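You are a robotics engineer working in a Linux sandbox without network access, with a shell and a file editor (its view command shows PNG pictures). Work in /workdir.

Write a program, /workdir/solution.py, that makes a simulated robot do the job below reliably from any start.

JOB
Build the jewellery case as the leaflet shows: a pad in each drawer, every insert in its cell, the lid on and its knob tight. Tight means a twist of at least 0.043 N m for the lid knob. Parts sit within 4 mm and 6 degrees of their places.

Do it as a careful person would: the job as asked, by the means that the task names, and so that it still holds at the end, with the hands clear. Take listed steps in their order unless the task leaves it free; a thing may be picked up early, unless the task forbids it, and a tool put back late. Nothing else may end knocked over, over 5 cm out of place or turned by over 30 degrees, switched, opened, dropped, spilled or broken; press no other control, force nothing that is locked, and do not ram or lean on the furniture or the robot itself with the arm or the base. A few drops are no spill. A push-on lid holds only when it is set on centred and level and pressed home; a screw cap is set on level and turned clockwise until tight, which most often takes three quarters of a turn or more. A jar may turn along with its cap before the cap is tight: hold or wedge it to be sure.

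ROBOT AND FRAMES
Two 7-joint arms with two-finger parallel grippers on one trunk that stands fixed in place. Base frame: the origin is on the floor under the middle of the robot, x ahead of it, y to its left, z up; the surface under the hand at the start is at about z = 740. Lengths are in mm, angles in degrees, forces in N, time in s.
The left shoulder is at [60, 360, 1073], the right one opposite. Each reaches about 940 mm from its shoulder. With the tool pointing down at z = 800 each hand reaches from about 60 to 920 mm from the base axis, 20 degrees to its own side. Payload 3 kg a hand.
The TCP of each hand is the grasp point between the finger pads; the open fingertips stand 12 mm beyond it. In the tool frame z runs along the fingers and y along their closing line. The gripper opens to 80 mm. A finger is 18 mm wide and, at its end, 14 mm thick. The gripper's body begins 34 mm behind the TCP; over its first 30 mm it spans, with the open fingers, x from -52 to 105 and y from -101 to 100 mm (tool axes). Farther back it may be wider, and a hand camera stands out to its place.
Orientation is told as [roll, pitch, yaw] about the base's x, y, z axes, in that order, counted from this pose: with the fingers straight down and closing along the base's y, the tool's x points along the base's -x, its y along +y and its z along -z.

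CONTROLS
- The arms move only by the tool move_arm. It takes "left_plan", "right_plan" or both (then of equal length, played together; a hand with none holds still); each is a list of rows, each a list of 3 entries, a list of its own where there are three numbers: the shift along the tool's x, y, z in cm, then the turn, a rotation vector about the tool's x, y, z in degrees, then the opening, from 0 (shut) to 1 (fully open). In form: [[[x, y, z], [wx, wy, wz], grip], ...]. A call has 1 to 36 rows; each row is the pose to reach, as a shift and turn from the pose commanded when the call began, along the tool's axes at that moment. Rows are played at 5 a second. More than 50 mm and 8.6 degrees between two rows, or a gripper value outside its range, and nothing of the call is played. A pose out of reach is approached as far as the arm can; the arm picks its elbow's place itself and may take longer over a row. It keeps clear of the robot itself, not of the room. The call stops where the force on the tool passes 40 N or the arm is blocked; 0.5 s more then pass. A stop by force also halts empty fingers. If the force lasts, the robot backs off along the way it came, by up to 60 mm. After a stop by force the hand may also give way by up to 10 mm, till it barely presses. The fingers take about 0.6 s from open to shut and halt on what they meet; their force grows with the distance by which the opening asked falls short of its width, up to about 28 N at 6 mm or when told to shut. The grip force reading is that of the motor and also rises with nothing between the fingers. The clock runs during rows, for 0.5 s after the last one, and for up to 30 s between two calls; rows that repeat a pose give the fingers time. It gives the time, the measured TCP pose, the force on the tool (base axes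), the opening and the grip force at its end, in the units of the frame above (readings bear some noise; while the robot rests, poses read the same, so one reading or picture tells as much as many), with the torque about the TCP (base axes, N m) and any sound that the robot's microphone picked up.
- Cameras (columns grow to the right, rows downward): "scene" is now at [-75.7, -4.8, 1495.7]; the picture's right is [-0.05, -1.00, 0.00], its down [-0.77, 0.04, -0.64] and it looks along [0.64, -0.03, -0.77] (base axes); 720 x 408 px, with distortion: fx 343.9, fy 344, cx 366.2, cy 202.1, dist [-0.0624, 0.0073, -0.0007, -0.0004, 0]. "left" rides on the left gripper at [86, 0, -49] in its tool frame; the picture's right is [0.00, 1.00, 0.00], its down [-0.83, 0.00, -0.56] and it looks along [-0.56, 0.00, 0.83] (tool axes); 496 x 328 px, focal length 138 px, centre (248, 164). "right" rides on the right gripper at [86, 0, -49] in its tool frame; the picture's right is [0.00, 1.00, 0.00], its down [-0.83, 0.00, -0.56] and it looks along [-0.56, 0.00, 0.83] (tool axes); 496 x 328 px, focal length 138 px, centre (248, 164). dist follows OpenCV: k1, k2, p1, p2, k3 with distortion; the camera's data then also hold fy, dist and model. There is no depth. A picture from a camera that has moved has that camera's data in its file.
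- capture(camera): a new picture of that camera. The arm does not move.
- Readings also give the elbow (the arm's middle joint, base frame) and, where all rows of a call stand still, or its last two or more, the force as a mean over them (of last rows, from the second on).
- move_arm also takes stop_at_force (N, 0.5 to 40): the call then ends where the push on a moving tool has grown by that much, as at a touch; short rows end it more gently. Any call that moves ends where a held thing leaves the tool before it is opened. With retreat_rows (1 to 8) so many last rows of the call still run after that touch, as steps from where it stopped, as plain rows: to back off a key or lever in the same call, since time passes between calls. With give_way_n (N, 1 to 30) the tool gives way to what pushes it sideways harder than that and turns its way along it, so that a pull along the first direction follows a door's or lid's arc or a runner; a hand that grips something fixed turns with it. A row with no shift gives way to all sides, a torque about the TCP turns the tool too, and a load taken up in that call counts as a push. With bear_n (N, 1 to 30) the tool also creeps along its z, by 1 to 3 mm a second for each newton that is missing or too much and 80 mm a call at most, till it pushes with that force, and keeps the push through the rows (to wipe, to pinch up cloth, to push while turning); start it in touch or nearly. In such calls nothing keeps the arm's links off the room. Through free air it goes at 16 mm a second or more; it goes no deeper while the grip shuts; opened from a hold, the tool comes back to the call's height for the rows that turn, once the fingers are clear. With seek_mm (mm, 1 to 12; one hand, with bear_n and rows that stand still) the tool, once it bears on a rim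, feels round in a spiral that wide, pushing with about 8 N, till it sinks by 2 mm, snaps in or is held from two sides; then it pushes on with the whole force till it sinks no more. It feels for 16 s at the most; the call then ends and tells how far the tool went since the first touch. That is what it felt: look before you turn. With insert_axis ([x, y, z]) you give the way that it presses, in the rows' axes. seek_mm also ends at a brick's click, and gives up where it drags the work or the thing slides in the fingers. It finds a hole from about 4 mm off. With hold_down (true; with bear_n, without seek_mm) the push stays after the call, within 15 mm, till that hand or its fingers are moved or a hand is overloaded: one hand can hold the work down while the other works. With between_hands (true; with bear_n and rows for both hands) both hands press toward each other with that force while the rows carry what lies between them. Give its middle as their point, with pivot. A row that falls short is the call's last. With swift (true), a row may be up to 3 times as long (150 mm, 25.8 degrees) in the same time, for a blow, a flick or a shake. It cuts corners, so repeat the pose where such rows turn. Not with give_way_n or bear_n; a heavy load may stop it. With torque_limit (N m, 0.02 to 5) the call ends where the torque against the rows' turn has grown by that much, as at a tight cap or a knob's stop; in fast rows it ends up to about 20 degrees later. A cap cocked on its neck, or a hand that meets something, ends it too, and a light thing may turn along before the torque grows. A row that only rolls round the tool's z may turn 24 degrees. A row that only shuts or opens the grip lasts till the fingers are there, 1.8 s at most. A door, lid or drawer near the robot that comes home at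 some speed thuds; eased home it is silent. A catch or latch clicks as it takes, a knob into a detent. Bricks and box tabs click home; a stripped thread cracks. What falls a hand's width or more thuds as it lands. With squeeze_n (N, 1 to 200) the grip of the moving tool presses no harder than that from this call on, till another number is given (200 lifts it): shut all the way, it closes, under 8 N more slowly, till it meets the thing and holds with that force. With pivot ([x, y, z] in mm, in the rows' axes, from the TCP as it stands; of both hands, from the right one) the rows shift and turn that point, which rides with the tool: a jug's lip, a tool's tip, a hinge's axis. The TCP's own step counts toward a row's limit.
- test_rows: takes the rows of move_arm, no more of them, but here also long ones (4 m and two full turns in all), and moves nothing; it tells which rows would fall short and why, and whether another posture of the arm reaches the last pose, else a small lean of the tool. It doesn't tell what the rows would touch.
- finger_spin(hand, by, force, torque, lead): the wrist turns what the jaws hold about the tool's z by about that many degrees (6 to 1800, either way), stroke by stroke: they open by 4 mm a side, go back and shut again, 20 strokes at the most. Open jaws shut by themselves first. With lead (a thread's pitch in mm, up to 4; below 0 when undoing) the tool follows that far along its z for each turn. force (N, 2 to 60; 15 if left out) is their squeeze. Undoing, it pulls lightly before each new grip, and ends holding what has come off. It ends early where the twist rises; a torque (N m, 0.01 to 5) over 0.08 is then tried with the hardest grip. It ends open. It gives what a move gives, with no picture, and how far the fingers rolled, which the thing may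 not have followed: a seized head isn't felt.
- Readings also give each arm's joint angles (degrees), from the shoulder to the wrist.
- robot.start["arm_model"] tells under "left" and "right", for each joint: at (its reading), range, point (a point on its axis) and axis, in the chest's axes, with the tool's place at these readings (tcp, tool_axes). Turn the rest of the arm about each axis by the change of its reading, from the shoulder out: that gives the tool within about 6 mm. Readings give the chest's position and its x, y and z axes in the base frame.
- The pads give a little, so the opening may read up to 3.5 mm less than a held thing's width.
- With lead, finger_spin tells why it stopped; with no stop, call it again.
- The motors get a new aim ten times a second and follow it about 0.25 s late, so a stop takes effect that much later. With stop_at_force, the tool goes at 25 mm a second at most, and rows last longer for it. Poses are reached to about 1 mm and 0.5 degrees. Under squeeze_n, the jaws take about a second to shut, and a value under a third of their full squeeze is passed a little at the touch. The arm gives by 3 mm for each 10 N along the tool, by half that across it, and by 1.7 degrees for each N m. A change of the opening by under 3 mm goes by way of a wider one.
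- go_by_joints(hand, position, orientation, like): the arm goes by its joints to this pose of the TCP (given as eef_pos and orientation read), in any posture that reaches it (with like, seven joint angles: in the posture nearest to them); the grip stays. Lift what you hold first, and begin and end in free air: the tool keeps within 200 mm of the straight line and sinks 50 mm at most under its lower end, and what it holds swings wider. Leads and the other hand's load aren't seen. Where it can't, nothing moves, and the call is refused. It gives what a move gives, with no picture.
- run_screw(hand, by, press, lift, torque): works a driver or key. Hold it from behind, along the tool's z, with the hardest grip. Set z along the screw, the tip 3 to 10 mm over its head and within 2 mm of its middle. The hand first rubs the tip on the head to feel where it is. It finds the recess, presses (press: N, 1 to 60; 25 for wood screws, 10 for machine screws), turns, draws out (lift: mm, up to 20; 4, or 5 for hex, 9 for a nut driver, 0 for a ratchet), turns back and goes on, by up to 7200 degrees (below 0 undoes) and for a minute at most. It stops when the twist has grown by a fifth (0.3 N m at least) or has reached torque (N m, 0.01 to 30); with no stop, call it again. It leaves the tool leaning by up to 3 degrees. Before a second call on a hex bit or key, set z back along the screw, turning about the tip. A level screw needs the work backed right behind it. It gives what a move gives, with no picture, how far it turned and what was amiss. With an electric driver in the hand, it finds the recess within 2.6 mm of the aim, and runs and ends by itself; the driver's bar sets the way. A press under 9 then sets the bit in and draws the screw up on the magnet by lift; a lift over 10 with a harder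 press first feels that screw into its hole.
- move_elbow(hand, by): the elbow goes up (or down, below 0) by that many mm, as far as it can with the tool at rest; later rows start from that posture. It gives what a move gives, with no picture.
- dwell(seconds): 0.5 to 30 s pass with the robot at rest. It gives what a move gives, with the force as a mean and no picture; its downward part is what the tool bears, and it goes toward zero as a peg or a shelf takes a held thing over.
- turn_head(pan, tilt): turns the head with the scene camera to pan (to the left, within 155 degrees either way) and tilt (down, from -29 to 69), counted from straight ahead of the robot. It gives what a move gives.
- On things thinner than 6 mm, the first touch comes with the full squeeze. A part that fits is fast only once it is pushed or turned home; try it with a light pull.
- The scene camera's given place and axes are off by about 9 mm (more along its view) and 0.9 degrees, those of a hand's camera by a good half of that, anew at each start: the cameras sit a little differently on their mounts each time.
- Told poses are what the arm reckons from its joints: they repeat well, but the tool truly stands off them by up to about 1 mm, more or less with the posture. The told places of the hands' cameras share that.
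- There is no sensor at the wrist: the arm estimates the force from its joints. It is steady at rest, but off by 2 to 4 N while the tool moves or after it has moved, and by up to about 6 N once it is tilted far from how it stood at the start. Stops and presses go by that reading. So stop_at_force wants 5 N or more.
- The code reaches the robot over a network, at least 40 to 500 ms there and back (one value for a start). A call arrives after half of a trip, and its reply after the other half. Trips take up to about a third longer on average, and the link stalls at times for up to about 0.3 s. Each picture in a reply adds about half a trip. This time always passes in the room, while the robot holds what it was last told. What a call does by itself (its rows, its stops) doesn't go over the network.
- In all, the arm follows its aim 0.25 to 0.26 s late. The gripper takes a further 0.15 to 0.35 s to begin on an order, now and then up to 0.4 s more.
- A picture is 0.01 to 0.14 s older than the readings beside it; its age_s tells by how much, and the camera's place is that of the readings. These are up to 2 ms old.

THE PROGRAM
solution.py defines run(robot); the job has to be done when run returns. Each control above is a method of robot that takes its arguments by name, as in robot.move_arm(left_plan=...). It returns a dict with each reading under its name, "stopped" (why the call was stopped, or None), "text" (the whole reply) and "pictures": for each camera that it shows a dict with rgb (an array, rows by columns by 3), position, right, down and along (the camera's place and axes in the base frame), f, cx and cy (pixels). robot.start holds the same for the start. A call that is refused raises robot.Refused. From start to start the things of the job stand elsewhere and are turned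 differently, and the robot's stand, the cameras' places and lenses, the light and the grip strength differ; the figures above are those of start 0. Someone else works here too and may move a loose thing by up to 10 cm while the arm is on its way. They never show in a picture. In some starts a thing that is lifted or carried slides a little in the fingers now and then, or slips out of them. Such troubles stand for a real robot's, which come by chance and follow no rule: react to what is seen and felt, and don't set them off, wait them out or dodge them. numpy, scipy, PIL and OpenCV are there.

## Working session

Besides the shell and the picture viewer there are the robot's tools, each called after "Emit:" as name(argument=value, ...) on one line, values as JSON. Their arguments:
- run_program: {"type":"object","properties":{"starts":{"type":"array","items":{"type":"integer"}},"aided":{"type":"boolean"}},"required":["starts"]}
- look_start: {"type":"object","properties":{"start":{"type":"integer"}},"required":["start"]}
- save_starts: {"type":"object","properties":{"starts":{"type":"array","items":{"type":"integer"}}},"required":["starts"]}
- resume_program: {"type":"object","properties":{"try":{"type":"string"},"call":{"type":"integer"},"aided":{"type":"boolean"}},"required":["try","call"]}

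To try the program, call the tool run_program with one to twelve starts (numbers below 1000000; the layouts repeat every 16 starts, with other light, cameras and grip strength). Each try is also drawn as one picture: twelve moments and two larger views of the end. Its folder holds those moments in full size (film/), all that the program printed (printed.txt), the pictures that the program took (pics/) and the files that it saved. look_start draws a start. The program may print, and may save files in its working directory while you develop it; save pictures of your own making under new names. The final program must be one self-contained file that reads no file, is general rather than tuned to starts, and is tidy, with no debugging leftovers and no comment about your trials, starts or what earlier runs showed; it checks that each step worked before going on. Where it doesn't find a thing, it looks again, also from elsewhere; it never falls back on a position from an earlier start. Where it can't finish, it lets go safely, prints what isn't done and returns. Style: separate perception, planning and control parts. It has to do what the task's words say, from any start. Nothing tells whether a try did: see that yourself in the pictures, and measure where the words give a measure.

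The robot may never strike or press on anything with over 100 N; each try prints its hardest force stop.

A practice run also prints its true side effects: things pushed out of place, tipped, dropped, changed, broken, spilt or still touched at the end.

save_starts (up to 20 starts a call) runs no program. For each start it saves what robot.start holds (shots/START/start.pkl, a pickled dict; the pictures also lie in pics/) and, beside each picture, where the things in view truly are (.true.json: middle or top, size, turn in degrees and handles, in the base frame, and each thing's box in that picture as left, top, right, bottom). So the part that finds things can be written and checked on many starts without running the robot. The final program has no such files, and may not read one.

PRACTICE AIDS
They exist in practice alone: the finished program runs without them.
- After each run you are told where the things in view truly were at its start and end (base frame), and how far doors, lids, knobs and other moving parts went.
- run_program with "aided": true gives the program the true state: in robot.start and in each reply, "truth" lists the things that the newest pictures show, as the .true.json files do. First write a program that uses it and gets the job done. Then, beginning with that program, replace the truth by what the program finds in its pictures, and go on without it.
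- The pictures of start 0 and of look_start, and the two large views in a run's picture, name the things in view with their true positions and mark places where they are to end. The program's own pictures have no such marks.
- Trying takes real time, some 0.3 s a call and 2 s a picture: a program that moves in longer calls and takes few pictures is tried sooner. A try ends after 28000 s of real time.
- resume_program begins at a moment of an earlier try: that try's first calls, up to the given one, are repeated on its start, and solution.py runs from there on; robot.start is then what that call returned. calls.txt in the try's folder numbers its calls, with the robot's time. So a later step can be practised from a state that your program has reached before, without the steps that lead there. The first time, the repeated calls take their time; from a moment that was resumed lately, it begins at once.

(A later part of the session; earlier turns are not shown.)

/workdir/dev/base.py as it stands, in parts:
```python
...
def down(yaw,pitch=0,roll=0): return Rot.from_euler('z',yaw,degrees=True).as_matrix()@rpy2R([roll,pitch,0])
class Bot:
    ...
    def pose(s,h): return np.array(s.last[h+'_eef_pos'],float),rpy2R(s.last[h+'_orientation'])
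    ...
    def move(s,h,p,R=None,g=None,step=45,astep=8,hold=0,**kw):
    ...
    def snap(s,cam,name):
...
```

View /workdir/tmp/a.png

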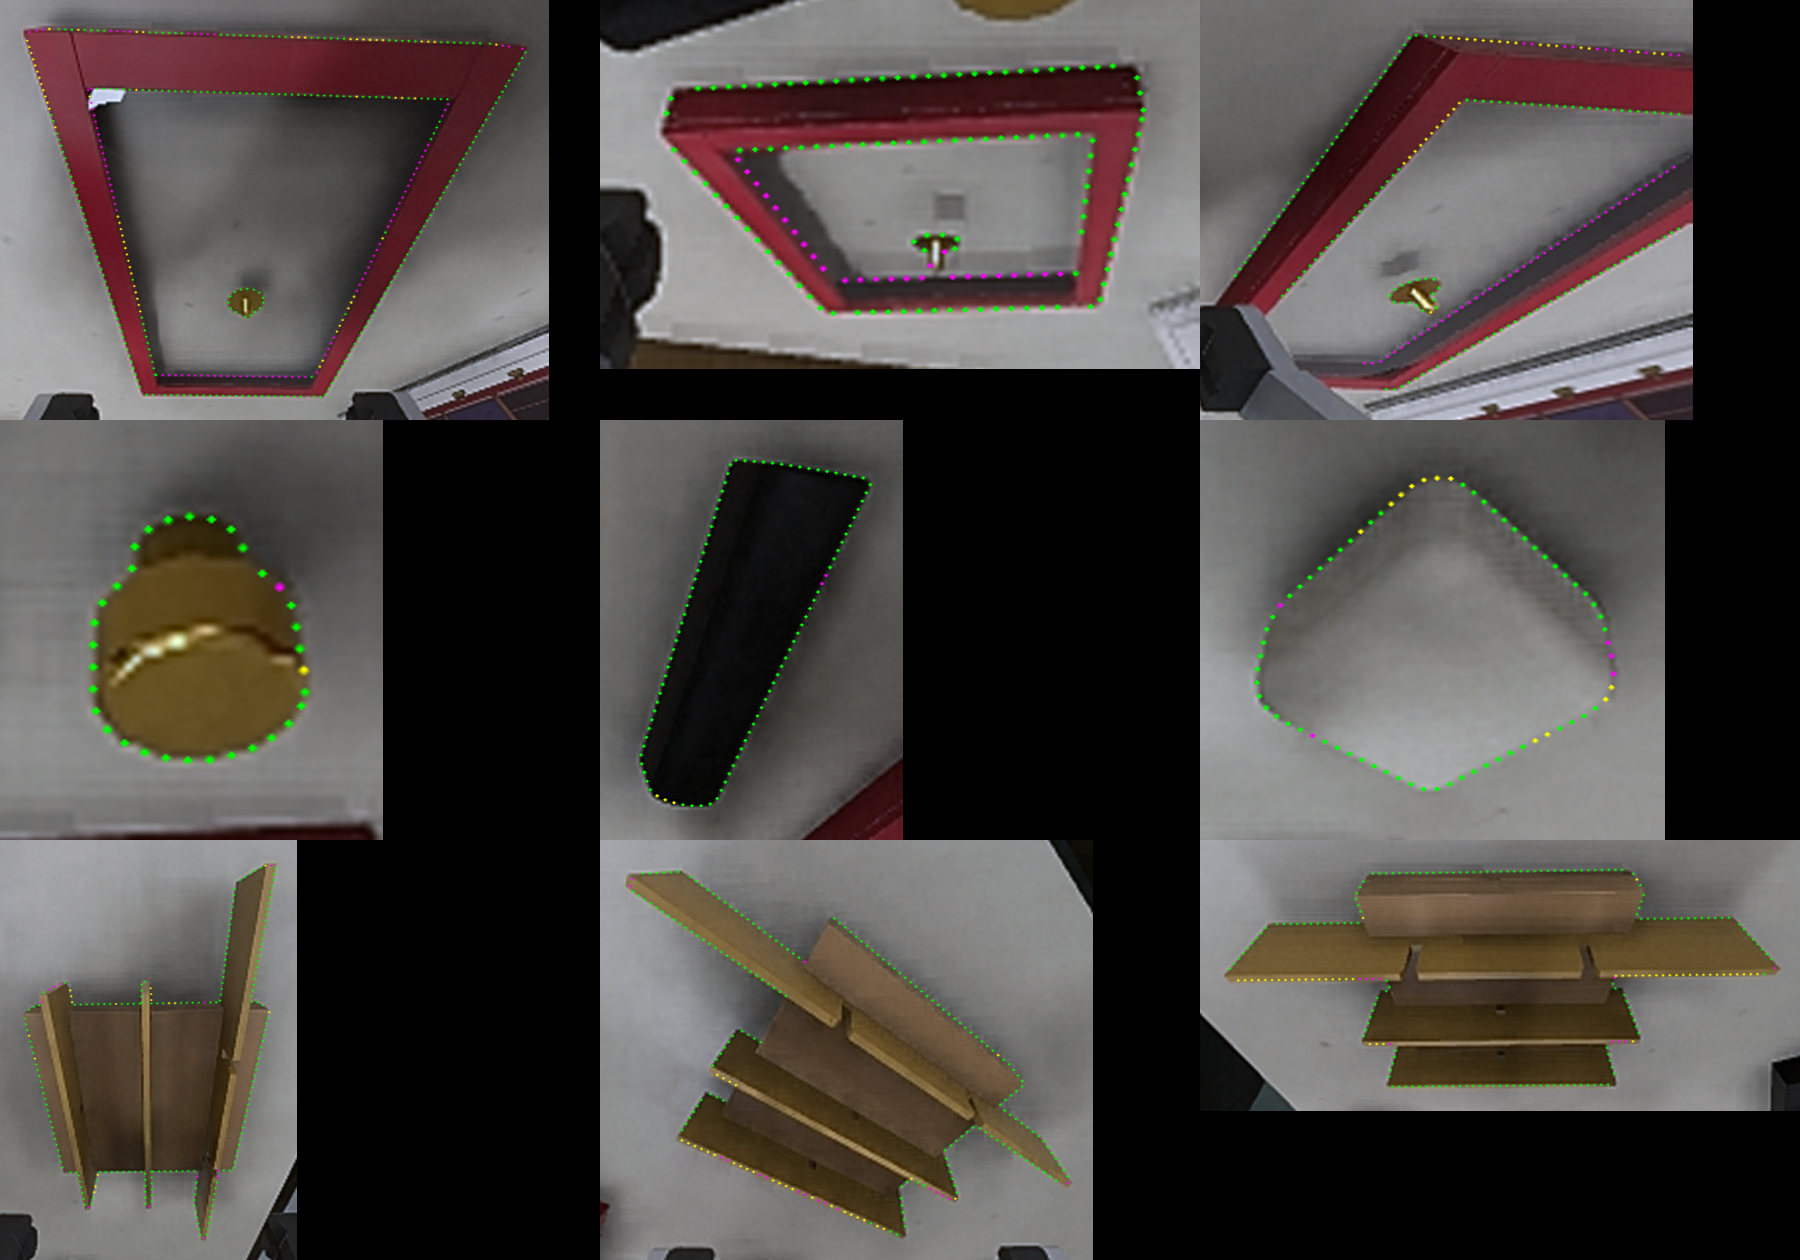

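View /workdir/tmp/b.png

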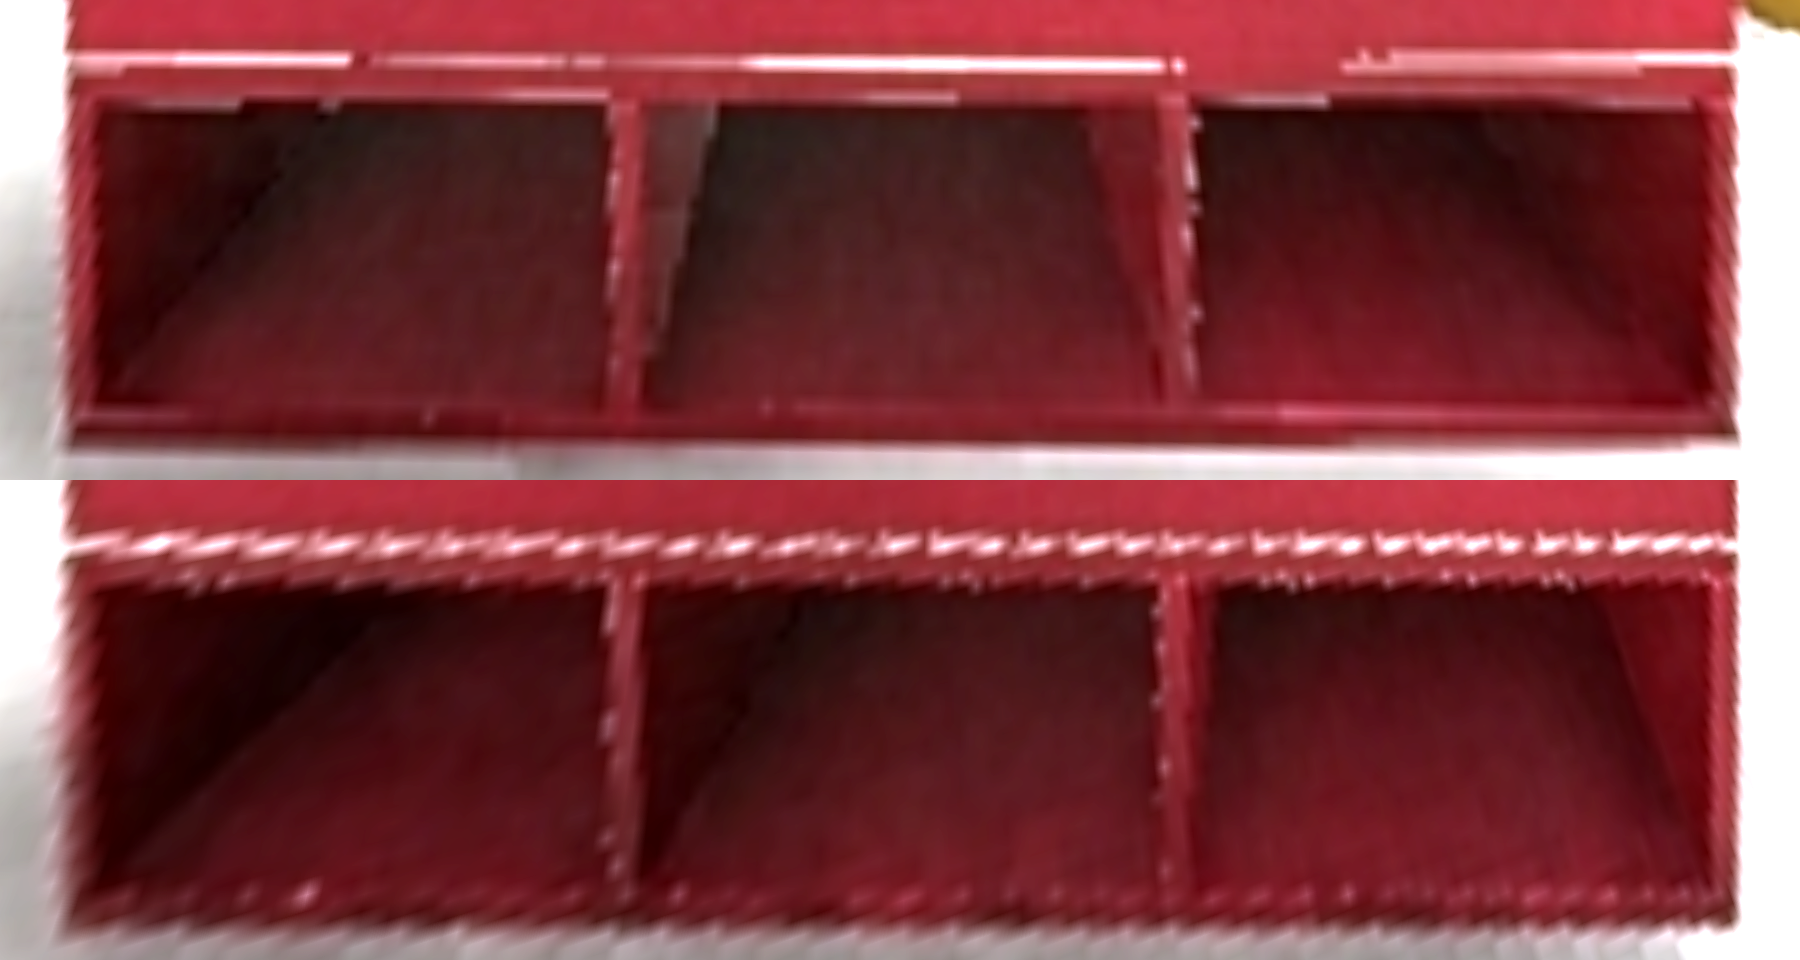

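```bash
cd /workdir; cat > dev/e3.py <<'E'
def run(robot):
    b=Bot(robot)
    import io,contextlib
    with contextlib.redirect_stdout(io.StringIO()):
        for h,s in(('left',1),('right',-1)):
            b.move(h,[640,s*420,1030],down(0,20)); b.snap(h,h+'0')
        b.snap('scene','scene')
        for h,s in(('left',1),('right',-1)):
            b.move(h,[640,s*130,1030],down(0,20)); b.snap(h,h+'1')
            if h=='left': b.move(h,[500,s*450,1030],down(0,0))
        b.move('right',[600,-100,900],down(0,0),hold=5)
    h='right'
    p0,R=b.pose(h)
    for d in([0.3,0,0],[0,0.3,0],[0,0,-10],[-0.5,-0.5,0],[1,1,0]):
        r=robot.move_arm(right_plan=[[(R.T@np.array(d)/10).tolist(),[0,0,0],1]]*3)
        p=np.array(r['right_eef_pos']); print(d,(p-p0).round(1),r['right_orientation'],end=' | '); p0=p
    for a in(0.2,-0.3,1):
        r=robot.move_arm(right_plan=[[[0,0,0],[0,0,a],1]]*3); print(a,r['right_orientation'],end=' | ')
E
cat dev/base.py dev/e3.py > solution.py
```

```text
(no output)
```

Emit:
run_program(starts=[0,2,3,4,5,6,7,8])

```text
start 0: the program ran to its end; ended at 30 s after 24 calls; force stops 0; side effects: none; picture: runs/005_start0/film.png
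truly, at the start (base frame, mm): jewellery case middle [618.0, -116.0, 774.0], turned 87.0 degrees; small drawer middle [503.0, -53.0, 755.0], turned 10.0 degrees; drawer pad middle [677.0, 41.0, 748.0], turned -125.0 degrees; small drawer middle [399.0, 26.0, 755.0], turned -15.0 degrees; drawer pad middle [642.0, 149.0, 748.0], turned 88.0 degrees; small drawer middle [456.0, 169.0, 755.0], turned 158.0 degrees; drawer pad middle [613.0, 236.0, 748.0], turned 100.0 degrees; long divider middle [542.0, 377.0, 759.0], turned 1.0 degrees; short divider middle [543.0, 345.0, 759.0], turned 1.0 degrees; short divider middle [544.0, 313.0, 759.0], turned 1.0 degrees; ring roll middle [659.0, -529.0, 748.0], turned -33.0 degrees; ring roll middle [406.0, -405.0, 748.0], turned -30.0 degrees; ring roll middle [524.0, -454.0, 748.0], turned 70.0 degrees; watch pillow middle [410.0, -89.0, 753.0], turned 120.0 degrees; stud pad middle [469.0, -321.0, 748.0], turned -170.0 degrees; watch pillow middle [486.0, -207.0, 753.0], turned -3.0 degrees
truly, at the end (base frame, mm): jewellery case middle [618.0, -116.0, 774.0], turned 87.0 degrees; small drawer middle [503.0, -53.0, 755.0], turned 10.0 degrees; drawer pad middle [677.0, 41.0, 748.0], turned -125.0 degrees; small drawer middle [399.0, 26.0, 755.0], turned -15.0 degrees; drawer pad middle [642.0, 149.0, 748.0], turned 88.0 degrees; small drawer middle [456.0, 169.0, 755.0], turned 158.0 degrees; drawer pad middle [613.0, 236.0, 748.0], turned 100.0 degrees; long divider middle [542.0, 377.0, 759.0], turned 1.0 degrees; short divider middle [543.0, 345.0, 759.0], turned 1.0 degrees; short divider middle [544.0, 313.0, 759.0], turned 1.0 degrees; ring roll middle [659.0, -529.0, 748.0], turned -33.0 degrees; ring roll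 middle [406.0, -405.0, 748.0], turned -30.0 degrees; ring roll middle [524.0, -454.0, 748.0], turned 70.0 degrees; watch pillow middle [410.0, -89.0, 753.0], turned 120.0 degrees; stud pad middle [469.0, -321.0, 748.0], turned -170.0 degrees; watch pillow middle [486.0, -207.0, 753.0], turned -3.0 degrees
[0.3, 0, 0] [0. 0. 0.] [0.1, 0.1, -0.1] | [0, 0.3, 0] [0. 0. 0.] [0.1, 0.1, -0.1] | [0, 0, -10] [ 0.1  0.2 -9.9] [0.1, 0.1, -0.1] | [-0.5, -0.5, 0] [0. 0. 0.] [0.1, 0.1, -0.1] | [1, 1, 0] [ 0.9  0.8 -0.1] [0.1, 0.1, -0.1] | 0.2 [0.1, 0.1, -0.1] | -0.3 [0.1, 0.1, -0.1] | 1 [0.1, 0.1, -0.9] |

start 2: the program ran to its end; ended at 28 s after 24 calls; force stops 0; side effects: none; picture: runs/005_start2/film.png
truly, at the start (base frame, mm): jewellery case middle [752.0, 15.0, 774.0], turned 171.0 degrees; small drawer middle [496.0, 66.0, 755.0], turned 115.0 degrees; drawer pad middle [630.0, 166.0, 748.0], turned -90.0 degrees; small drawer middle [501.0, 194.0, 755.0], turned -88.0 degrees; drawer pad middle [575.0, -124.0, 748.0], turned 152.0 degrees; small drawer middle [539.0, 297.0, 755.0], turned -97.0 degrees; drawer pad middle [802.0, 175.0, 748.0], turned 140.0 degrees; long divider middle [667.0, 429.0, 759.0], turned -3.0 degrees; short divider middle [665.0, 397.0, 759.0], turned -3.0 degrees; short divider middle [663.0, 365.0, 759.0], turned -3.0 degrees; ring roll middle [449.0, -491.0, 748.0], turned -78.0 degrees; ring roll middle [767.0, -393.0, 748.0], turned -104.0 degrees; ring roll middle [441.0, -195.0, 748.0], turned 121.0 degrees; watch pillow middle [607.0, -427.0, 753.0], turned 170.0 degrees; stud pad middle [451.0, -35.0, 748.0], turned 33.0 degrees; watch pillow middle [547.0, -255.0, 753.0], turned -99.0 degrees
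truly, at the end (base frame, mm): jewellery case middle [752.0, 15.0, 774.0], turned 171.0 degrees; small drawer middle [496.0, 66.0, 755.0], turned 115.0 degrees; drawer pad middle [630.0, 166.0, 748.0], turned -90.0 degrees; small drawer middle [501.0, 194.0, 755.0], turned -88.0 degrees; drawer pad middle [575.0, -124.0, 748.0], turned 152.0 degrees; small drawer middle [539.0, 297.0, 755.0], turned -97.0 degrees; drawer pad middle [802.0, 175.0, 748.0], turned 140.0 degrees; long divider middle [667.0, 429.0, 759.0], turned -3.0 degrees; short divider middle [665.0, 397.0, 759.0], turned -3.0 degrees; short divider middle [663.0, 365.0, 759.0], turned -3.0 degrees; ring roll middle [449.0, -491.0, 748.0], turned -78.0 degrees; ring roll middle [767.0, -393.0, 748.0], turned -104.0 degrees; ring roll middle [441.0, -195.0, 748.0], turned 121.0 degrees; watch pillow middle [607.0, -427.0, 753.0], turned 170.0 degrees; stud pad middle [451.0, -35.0, 748.0], turned 33.0 degrees; watch pillow middle [547.0, -255.0, 753.0], turned -99.0 degrees
[0.3, 0, 0] [ 0.9  0.  -0.1] [0.1, 0.0, -0.2] | [0, 0.3, 0] [0.  0.1 0.1] [0.1, 0.0, -0.2] | [0, 0, -10] [  0.1   0.  -10.5] [0.1, 0.0, -0.2] | [-0.5, -0.5, 0] [-1.   0.   0.2] [0.1, 0.0, -0.2] | [1, 1, 0] [ 1.1  1.1 -0.2] [0.1, 0.0, -0.2] | 0.2 [0.1, 0.0, -0.2] | -0.3 [0.1, 0.0, -0.2] | 1 [0.1, 0.0, -0.7] |

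start 3: the program ran to its end; ended at 33 s after 24 calls; force stops 0; side effects: none; picture: runs/005_start3/film.png
truly, at the start (base frame, mm): jewellery case middle [695.0, -9.0, 774.0], turned -147.0 degrees; small drawer middle [485.0, 4.0, 755.0], turned -92.0 degrees; drawer pad middle [715.0, 158.0, 748.0], turned -100.0 degrees; small drawer middle [482.0, 223.0, 755.0], turned -90.0 degrees; drawer pad middle [622.0, 285.0, 748.0], turned -35.0 degrees; small drawer middle [467.0, 92.0, 755.0], turned 107.0 degrees; drawer pad middle [448.0, 398.0, 748.0], turned 21.0 degrees; long divider middle [594.0, 479.0, 759.0], turned 4.0 degrees; short divider middle [595.0, 447.0, 759.0], turned 4.0 degrees; short divider middle [597.0, 415.0, 759.0], turned 4.0 degrees; ring roll middle [409.0, -243.0, 748.0], turned -54.0 degrees; ring roll middle [439.0, -323.0, 748.0], turned -118.0 degrees; ring roll middle [757.0, -459.0, 748.0], turned 161.0 degrees; watch pillow middle [421.0, -101.0, 753.0], turned 152.0 degrees; stud pad middle [587.0, -396.0, 748.0], turned 148.0 degrees; watch pillow middle [456.0, -429.0, 753.0], turned -29.0 degrees
truly, at the end (base frame, mm): jewellery case middle [695.0, -9.0, 774.0], turned -147.0 degrees; small drawer middle [485.0, 4.0, 755.0], turned -92.0 degrees; drawer pad middle [715.0, 158.0, 748.0], turned -100.0 degrees; small drawer middle [482.0, 223.0, 755.0], turned -90.0 degrees; drawer pad middle [622.0, 285.0, 748.0], turned -35.0 degrees; small drawer middle [467.0, 92.0, 755.0], turned 107.0 degrees; drawer pad middle [448.0, 398.0, 748.0], turned 21.0 degrees; long divider middle [594.0, 479.0, 759.0], turned 4.0 degrees; short divider middle [595.0, 447.0, 759.0], turned 4.0 degrees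; short divider middle [597.0, 415.0, 759.0], turned 4.0 degrees; ring roll middle [409.0, -243.0, 748.0], turned -54.0 degrees; ring roll middle [439.0, -323.0, 748.0], turned -118.0 degrees; ring roll middle [757.0, -459.0, 748.0], turned 161.0 degrees; watch pillow middle [421.0, -101.0, 753.0], turned 152.0 degrees; stud pad middle [587.0, -396.0, 748.0], turned 148.0 degrees; watch pillow middle [456.0, -429.0, 753.0], turned -29.0 degrees
[0.3, 0, 0] [ 1.   0.1 -0.2] [-0.1, 0.1, -0.1] | [0, 0.3, 0] [-0.1  0.   0.1] [-0.1, 0.1, -0.1] | [0, 0, -10] [  0.2   0.1 -10. ] [-0.1, 0.1, -0.1] | [-0.5, -0.5, 0] [-0.5 -0.6  0. ] [-0.1, 0.1, -0.1] | [1, 1, 0] [0.8 1.  0. ] [-0.1, 0.1, -0.1] | 0.2 [-0.1, 0.1, -0.1] | -0.3 [-0.1, 0.1, -0.1] | 1 [-0.1, 0.1, -1.0] |

start 4: the program ran to its end; ended at 36 s after 24 calls; force stops 0; side effects: none; picture: runs/005_start4/film.png
truly, at the start (base frame, mm): jewellery case middle [707.0, -214.0, 774.0], turned -1.0 degrees; small drawer middle [507.0, -23.0, 755.0], turned -89.0 degrees; drawer pad middle [759.0, -14.0, 748.0], turned -172.0 degrees; small drawer middle [651.0, -87.0, 755.0], turned -91.0 degrees; drawer pad middle [635.0, 77.0, 748.0], turned 172.0 degrees; small drawer middle [478.0, 251.0, 755.0], turned -103.0 degrees; drawer pad middle [818.0, 170.0, 748.0], turned -9.0 degrees; long divider middle [633.0, 336.0, 759.0], turned 2.0 degrees; short divider middle [634.0, 304.0, 759.0], turned 2.0 degrees; short divider middle [635.0, 272.0, 759.0], turned 2.0 degrees; ring roll middle [698.0, -606.0, 748.0], turned -132.0 degrees; ring roll middle [693.0, -382.0, 748.0], turned 30.0 degrees; ring roll middle [567.0, -187.0, 748.0], turned 1.0 degrees; watch pillow middle [466.0, -255.0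, 753.0], turned -138.0 degrees; stud pad middle [599.0, -404.0, 748.0], turned 49.0 degrees; watch pillow middle [524.0, -132.0, 753.0], turned 89.0 degrees
truly, at the end (base frame, mm): jewellery case middle [707.0, -214.0, 774.0], turned -1.0 degrees; small drawer middle [507.0, -23.0, 755.0], turned -89.0 degrees; drawer pad middle [759.0, -14.0, 748.0], turned -172.0 degrees; small drawer middle [651.0, -87.0, 755.0], turned -91.0 degrees; drawer pad middle [635.0, 77.0, 748.0], turned 172.0 degrees; small drawer middle [478.0, 251.0, 755.0], turned -103.0 degrees; drawer pad middle [818.0, 170.0, 748.0], turned -9.0 degrees; long divider middle [633.0, 336.0, 759.0], turned 2.0 degrees; short divider middle [634.0, 304.0, 759.0], turned 2.0 degrees; short divider middle [635.0, 272.0, 759.0], turned 2.0 degrees; ring roll middle [698.0, -606.0, 748.0], turned -132.0 degrees; ring roll middle [693.0, -382.0, 748.0], turned 30.0 degrees; ring roll middle [567.0, -187.0, 748.0], turned 1.0 degrees; watch pillow middle [466.0, -255.0, 753.0], turned -138.0 degrees; stud pad middle [599.0, -404.0, 748.0], turned 49.0 degrees; watch pillow middle [524.0, -132.0, 753.0], turned 89.0 degrees
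[0.3, 0, 0] [0.1 0.  0. ] [0.0, 0.1, -0.2] | [0, 0.3, 0] [0. 0. 0.] [0.0, 0.1, -0.2] | [0, 0, -10] [  0.    0.7 -10.2] [0.0, 0.1, -0.2] | [-0.5, -0.5, 0] [ 0.  -0.1  0. ] [0.0, 0.1, -0.2] | [1, 1, 0] [ 1.2  0.8 -0.2] [0.0, 0.1, -0.2] | 0.2 [0.0, 0.1, -0.2] | -0.3 [0.0, 0.1, -0.2] | 1 [0.0, 0.1, -0.7] |

start 5: the program ran to its end; ended at 33 s after 24 calls; force stops 0; side effects: none; picture: runs/005_start5/film.png
truly, at the start (base frame, mm): jewellery case middle [768.0, 106.0, 774.0], turned 85.0 degrees; small drawer middle [622.0, 205.0, 755.0], turned 72.0 degrees; drawer pad middle [699.0, 403.0, 748.0], turned 44.0 degrees; small drawer middle [493.0, 295.0, 755.0], turned -92.0 degrees; drawer pad middle [754.0, 275.0, 748.0], turned 133.0 degrees; small drawer middle [533.0, 371.0, 755.0], turned -86.0 degrees; drawer pad middle [598.0, 50.0, 748.0], turned 111.0 degrees; long divider middle [520.0, 527.0, 759.0], turned 9.0 degrees; short divider middle [525.0, 496.0, 759.0], turned 9.0 degrees; short divider middle [530.0, 464.0, 759.0], turned 9.0 degrees; ring roll middle [518.0, -250.0, 748.0], turned 162.0 degrees; ring roll middle [804.0, -367.0, 748.0], turned 136.0 degrees; ring roll middle [553.0, -70.0, 748.0], turned -113.0 degrees; watch pillow middle [463.0, 112.0, 753.0], turned 49.0 degrees; stud pad middle [481.0, -96.0, 748.0], turned -39.0 degrees; watch pillow middle [491.0, -176.0, 753.0], turned -168.0 degrees
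truly, at the end (base frame, mm): jewellery case middle [768.0, 106.0, 774.0], turned 85.0 degrees; small drawer middle [622.0, 205.0, 755.0], turned 72.0 degrees; drawer pad middle [699.0, 403.0, 748.0], turned 44.0 degrees; small drawer middle [493.0, 295.0, 755.0], turned -92.0 degrees; drawer pad middle [754.0, 275.0, 748.0], turned 133.0 degrees; small drawer middle [533.0, 371.0, 755.0], turned -86.0 degrees; drawer pad middle [598.0, 50.0, 748.0], turned 111.0 degrees; long divider middle [520.0, 527.0, 759.0], turned 9.0 degrees; short divider middle [525.0, 496.0, 759.0], turned 9.0 degrees; short divider middle [530.0, 464.0, 759.0], turned 9.0 degrees; ring roll middle [518.0, -250.0, 748.0], turned 162.0 degrees; ring roll middle [804.0, -367.0, 748.0], turned 136.0 degrees; ring roll middle [553.0, -70.0, 748.0], turned -113.0 degrees; watch pillow middle [463.0, 112.0, 753.0], turned 49.0 degrees; stud pad middle [481.0, -96.0, 748.0], turned -39.0 degrees; watch pillow middle [491.0, -176.0, 753.0], turned -168.0 degrees
[0.3, 0, 0] [0. 0. 0.] [0.0, -0.1, 0.3] | [0, 0.3, 0] [0. 0. 0.] [0.0, -0.1, 0.3] | [0, 0, -10] [ 0.   0.2 -9.8] [0.0, -0.1, 0.3] | [-0.5, -0.5, 0] [ 0.  -0.1  0. ] [0.0, -0.1, 0.3] | [1, 1, 0] [ 1.   1.4 -0.2] [0.0, -0.1, 0.3] | 0.2 [0.0, -0.1, -0.2] | -0.3 [0.0, -0.1, 0.2] | 1 [0.0, -0.1, -0.7] |

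start 6: the program ran to its end; ended at 33 s after 24 calls; force stops 0; side effects: none; picture: runs/005_start6/film.png
truly, at the start (base frame, mm): jewellery case middle [446.0, -12.0, 774.0], turned 106.0 degrees; small drawer middle [431.0, 162.0, 755.0], turned -113.0 degrees; drawer pad middle [711.0, 87.0, 748.0], turned -172.0 degrees; small drawer middle [488.0, 281.0, 755.0], turned -129.0 degrees; drawer pad middle [606.0, -8.0, 748.0], turned -26.0 degrees; small drawer middle [364.0, 307.0, 755.0], turned -179.0 degrees; drawer pad middle [617.0, 228.0, 748.0], turned 35.0 degrees; long divider middle [477.0, 461.0, 759.0], turned 4.0 degrees; short divider middle [479.0, 429.0, 759.0], turned 4.0 degrees; short divider middle [482.0, 397.0, 759.0], turned 4.0 degrees; ring roll middle [393.0, -412.0, 748.0], turned 84.0 degrees; ring roll middle [639.0, -435.0, 748.0], turned -37.0 degrees; ring roll middle [342.0, -295.0, 748.0], turned -150.0 degrees; watch pillow middle [464.0, -214.0, 753.0], turned -133.0 degrees; stud pad middle [704.0, -14.0, 748.0], turned 80.0 degrees; watch pillow middle [377.0, -211.0, 753.0], turned 128.0 degrees
truly, at the end (base frame, mm): jewellery case middle [446.0, -12.0, 774.0], turned 106.0 degrees; small drawer middle [431.0, 162.0, 755.0], turned -113.0 degrees; drawer pad middle [711.0, 87.0, 748.0], turned -172.0 degrees; small drawer middle [488.0, 281.0, 755.0], turned -129.0 degrees; drawer pad middle [606.0, -8.0, 748.0], turned -26.0 degrees; small drawer middle [364.0, 307.0, 755.0], turned -179.0 degrees; drawer pad middle [617.0, 228.0, 748.0], turned 35.0 degrees; long divider middle [477.0, 461.0, 759.0], turned 4.0 degrees; short divider middle [479.0, 429.0, 759.0], turned 4.0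 degrees; short divider middle [482.0, 397.0, 759.0], turned 4.0 degrees; ring roll middle [393.0, -412.0, 748.0], turned 84.0 degrees; ring roll middle [639.0, -435.0, 748.0], turned -37.0 degrees; ring roll middle [342.0, -295.0, 748.0], turned -150.0 degrees; watch pillow middle [464.0, -214.0, 753.0], turned -133.0 degrees; stud pad middle [704.0, -14.0, 748.0], turned 80.0 degrees; watch pillow middle [377.0, -211.0, 753.0], turned 128.0 degrees
[0.3, 0, 0] [0. 0. 0.] [-0.1, 0.2, 0.0] | [0, 0.3, 0] [-0.1  1.1  0. ] [-0.1, 0.2, 0.0] | [0, 0, -10] [  0.    0.  -10.1] [-0.1, 0.2, 0.0] | [-0.5, -0.5, 0] [-0.2 -1.   0.1] [-0.1, 0.2, 0.0] | [1, 1, 0] [ 1.2  0.9 -0.1] [-0.1, 0.2, 0.0] | 0.2 [-0.1, 0.2, 0.0] | -0.3 [-0.1, 0.2, 0.0] | 1 [-0.1, 0.2, -1.0] |

start 7: the program ran to its end; ended at 37 s after 24 calls; force stops 0; side effects: none; picture: runs/005_start7/film.png
truly, at the start (base frame, mm): jewellery case middle [664.0, -50.0, 774.0], turned -179.0 degrees; small drawer middle [666.0, 68.0, 755.0], turned 94.0 degrees; drawer pad middle [821.0, -60.0, 748.0], turned 54.0 degrees; small drawer middle [564.0, 209.0, 755.0], turned 172.0 degrees; drawer pad middle [814.0, 110.0, 748.0], turned -167.0 degrees; small drawer middle [691.0, 220.0, 755.0], turned 0.0 degrees; drawer pad middle [854.0, 298.0, 748.0], turned -124.0 degrees; long divider middle [695.0, 411.0, 759.0], turned 27.0 degrees; short divider middle [710.0, 383.0, 759.0], turned 27.0 degrees; short divider middle [725.0, 354.0, 759.0], turned 27.0 degrees; ring roll middle [583.0, -483.0, 748.0], turned -69.0 degrees; ring roll middle [648.0, -146.0, 748.0], turned 92.0 degrees; ring roll middle [674.0, -444.0, 748.0], turned -29.0 degrees; watch pillow middle [560.0, -258.0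, 753.0], turned 107.0 degrees; stud pad middle [594.0, -170.0, 748.0], turned 97.0 degrees; watch pillow middle [567.0, -389.0, 753.0], turned -97.0 degrees
truly, at the end (base frame, mm): jewellery case middle [664.0, -50.0, 774.0], turned -179.0 degrees; small drawer middle [666.0, 68.0, 755.0], turned 94.0 degrees; drawer pad middle [821.0, -60.0, 748.0], turned 54.0 degrees; small drawer middle [564.0, 209.0, 755.0], turned 172.0 degrees; drawer pad middle [814.0, 110.0, 748.0], turned -167.0 degrees; small drawer middle [691.0, 220.0, 755.0], turned 0.0 degrees; drawer pad middle [854.0, 298.0, 748.0], turned -124.0 degrees; long divider middle [695.0, 411.0, 759.0], turned 27.0 degrees; short divider middle [710.0, 383.0, 759.0], turned 27.0 degrees; short divider middle [725.0, 354.0, 759.0], turned 27.0 degrees; ring roll middle [583.0, -483.0, 748.0], turned -69.0 degrees; ring roll middle [648.0, -146.0, 748.0], turned 92.0 degrees; ring roll middle [674.0, -444.0, 748.0], turned -29.0 degrees; watch pillow middle [560.0, -258.0, 753.0], turned 107.0 degrees; stud pad middle [594.0, -170.0, 748.0], turned 97.0 degrees; watch pillow middle [567.0, -389.0, 753.0], turned -97.0 degrees
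[0.3, 0, 0] [0.1 0.  0. ] [0.1, 0.0, -0.2] | [0, 0.3, 0] [0. 0. 0.] [0.1, 0.0, -0.2] | [0, 0, -10] [  0.   0. -10.] [0.1, 0.0, -0.2] | [-0.5, -0.5, 0] [ 0.  -0.1  0. ] [0.1, 0.0, -0.2] | [1, 1, 0] [ 0.   1.  -0.1] [0.1, 0.0, -0.2] | 0.2 [0.1, 0.0, -0.2] | -0.3 [0.1, 0.0, -0.2] | 1 [0.1, 0.0, -0.7] |

start 8: the program ran to its end; ended at 37 s after 24 calls; force stops 0; side effects: none; picture: runs/005_start8/film.png
truly, at the start (base frame, mm): jewellery case middle [522.0, -72.0, 774.0], turned 97.0 degrees; small drawer middle [433.0, 156.0, 755.0], turned 135.0 degrees; drawer pad middle [736.0, -66.0, 748.0], turned -177.0 degrees; small drawer middle [800.0, 221.0, 755.0], turned 95.0 degrees; drawer pad middle [571.0, 151.0, 748.0], turned 29.0 degrees; small drawer middle [398.0, 3.0, 755.0], turned 178.0 degrees; drawer pad middle [690.0, 57.0, 748.0], turned 138.0 degrees; long divider middle [567.0, 359.0, 759.0], turned -3.0 degrees; short divider middle [565.0, 327.0, 759.0], turned -3.0 degrees; short divider middle [563.0, 295.0, 759.0], turned -3.0 degrees; ring roll middle [630.0, -555.0, 748.0], turned 61.0 degrees; ring roll middle [440.0, -410.0, 748.0], turned -20.0 degrees; ring roll middle [670.0, -403.0, 748.0], turned -20.0 degrees; watch pillow middle [419.0, -230.0, 753.0], turned 89.0 degrees; stud pad middle [648.0, -131.0, 748.0], turned -73.0 degrees; watch pillow middle [532.0, -452.0, 753.0], turned 56.0 degrees
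truly, at the end (base frame, mm): jewellery case middle [522.0, -72.0, 774.0], turned 97.0 degrees; small drawer middle [433.0, 156.0, 755.0], turned 135.0 degrees; drawer pad middle [736.0, -66.0, 748.0], turned -177.0 degrees; small drawer middle [800.0, 221.0, 755.0], turned 95.0 degrees; drawer pad middle [571.0, 151.0, 748.0], turned 29.0 degrees; small drawer middle [398.0, 3.0, 755.0], turned 178.0 degrees; drawer pad middle [690.0, 57.0, 748.0], turned 138.0 degrees; long divider middle [567.0, 359.0, 759.0], turned -3.0 degrees; short divider middle [565.0, 327.0, 759.0], turned -3.0 degrees; short divider middle [563.0, 295.0, 759.0], turned -3.0 degrees; ring roll middle [630.0, -555.0, 748.0], turned 61.0 degrees; ring roll middle [440.0, -410.0, 748.0], turned -20.0 degrees; ring roll middle [670.0, -403.0, 748.0], turned -20.0 degrees; watch pillow middle [419.0, -230.0, 753.0], turned 89.0 degrees; stud pad middle [648.0, -131.0, 748.0], turned -73.0 degrees; watch pillow middle [532.0, -452.0, 753.0], turned 56.0 degrees
[0.3, 0, 0] [ 0.   0.  -0.1] [0.0, 0.3, -0.2] | [0, 0.3, 0] [0. 0. 0.] [0.0, 0.3, -0.2] | [0, 0, -10] [  0.4   0.3 -10. ] [0.0, 0.3, -0.2] | [-0.5, -0.5, 0] [-0.1  0.   0. ] [0.0, 0.3, -0.2] | [1, 1, 0] [0.3 0.3 0. ] [0.0, 0.3, -0.2] | 0.2 [0.0, 0.3, -0.2] | -0.3 [0.0, 0.3, -0.2] | 1 [-0.1, -0.2, -0.7] |
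```

```bash
cd /workdir; ls; ls src dev tmp; wc -l src/* dev/*; cat src/10_geometry.py
```

```text
dev
pics
runs
shots
solution.py
src
start0
tmp
dev:
base.py
e1.py
e2.py
e3.py
m0.py
meas.py
vis.py

src:
10_geometry.py
30_vision.py

tmp:
a.png
b.png
c.py
col.py
crop.py
ls.py
m0.png
m1.png
mont.py
px.py
s0.png
s1.png
t1.py
t2.py
  120 src/10_geometry.py
  221 src/30_vision.py
   56 dev/base.py
   21 dev/e1.py
   40 dev/e2.py
   18 dev/e3.py
   47 dev/m0.py
   76 dev/meas.py
   22 dev/vis.py
  621 total
"""Builds the jewellery case of the leaflet with two arms and their hand cameras.

The file has five parts: geometry, the models of the parts, perception (finding and measuring
things in pictures), planning (grasps, free places, reach) and control (moves and the job's steps).
Lengths are in mm. A pose is a 4 x 4 matrix; a part's origin is the middle of its underside.
"""
import itertools

import cv2
import numpy as np
from scipy import ndimage
from scipy.spatial import ConvexHull
from scipy.spatial.transform import Rotation

# ======================================================================================== geometry

TOOL_DOWN = np.diag([-1.0, 1.0, -1.0, 1.0])
UP = np.array([0.0, 0.0, 1.0])


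def make_pose(position=(0, 0, 0), rotation=np.eye(3)):
    pose = np.eye(4)
    pose[:3, :3], pose[:3, 3] = rotation, position
    return pose


def shift(x=0.0, y=0.0, z=0.0):
    return make_pose((x, y, z))


def turn(x=0.0, y=0.0, z=0.0):
    """The pose of a rotation vector in degrees."""
    return make_pose(rotation=Rotation.from_rotvec(np.radians([x, y, z])).as_matrix())


def standing(x, y, z, yaw):
    return shift(x, y, z) @ turn(z=yaw)


def inverse(pose):
    return make_pose(-pose[:3, :3].T @ pose[:3, 3], pose[:3, :3].T)


def apply(pose, points):
    return np.asarray(points, float) @ pose[:3, :3].T + pose[:3, 3]


def to_vector(pose):
    """Shift (mm) and rotation vector (degrees) of a pose, as six numbers."""
    return np.r_[pose[:3, 3], np.degrees(Rotation.from_matrix(pose[:3, :3]).as_rotvec())]


def from_vector(vector):
    return shift(*vector[:3]) @ turn(*vector[3:])


def yaw_of(pose):
    return float(np.degrees(np.arctan2(pose[1, 0], pose[0, 0])))


def tilt_of(pose):
    return float(np.degrees(np.arccos(np.clip(pose[2, 2], -1, 1))))


def wrap(angle, period=360.0):
    return (angle + period / 2) % period - period / 2


def gap(a, b):
    """Distance (mm) and angle (degrees) between two poses."""
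    step = to_vector(inverse(a) @ b)
    return float(np.linalg.norm(step[:3])), float(np.linalg.norm(step[3:]))


def between(a, b, share):
    return a @ from_vector(to_vector(inverse(a) @ b) * share)


def raised(pose, height):
    return shift(z=height) @ pose


class Solid:
    """A convex body of one colour."""

    def __init__(self, vertices, colour):
        self.vertices, self.colour = np.asarray(vertices, float), colour
        self.planes = np.unique(ConvexHull(self.vertices).equations.round(6), axis=0)

    def depths(self, origin, rays):
        """How far along each ray the body begins; infinite where the ray misses it."""
        rate = rays @ self.planes[:, :3].T
        rate[np.abs(rate) < 1e-12] = 1e-12
        reach = -(self.planes[:, :3] @ origin + self.planes[:, 3]) / rate
        enter = np.where(rate < 0, reach, -np.inf).max(axis=1)
        leave = np.where(rate > 0, reach, np.inf).min(axis=1)
        return np.where((enter <= leave) & (enter > 0), enter, np.inf)


def span(extent):
    return (-extent / 2, extent / 2) if np.isscalar(extent) else extent


def box(x, y, z, colour):
    """A box; each extent is a pair of bounds or a width about zero."""
    return Solid(list(itertools.product(span(x), span(y), span(z))), colour)


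def turned_body(profile, colour, sides=24):
    """A body of revolution about z from (radius, z) pairs."""
    angles = np.linspace(0, 2 * np.pi, sides, endpoint=False)
    return Solid([(r * np.cos(a), r * np.sin(a), z) for r, z in profile for a in angles], colour)


def frame(outer, inner, z, colour):
    """Four walls between an outer and an inner rectangle."""
    (ox, oy), (ix, iy) = outer, inner
    return ([box(ox, sorted((s * iy / 2, s * oy / 2)), z, colour) for s in (-1, 1)]
            + [box(sorted((s * ix / 2, s * ox / 2)), iy, z, colour) for s in (-1, 1)])
```

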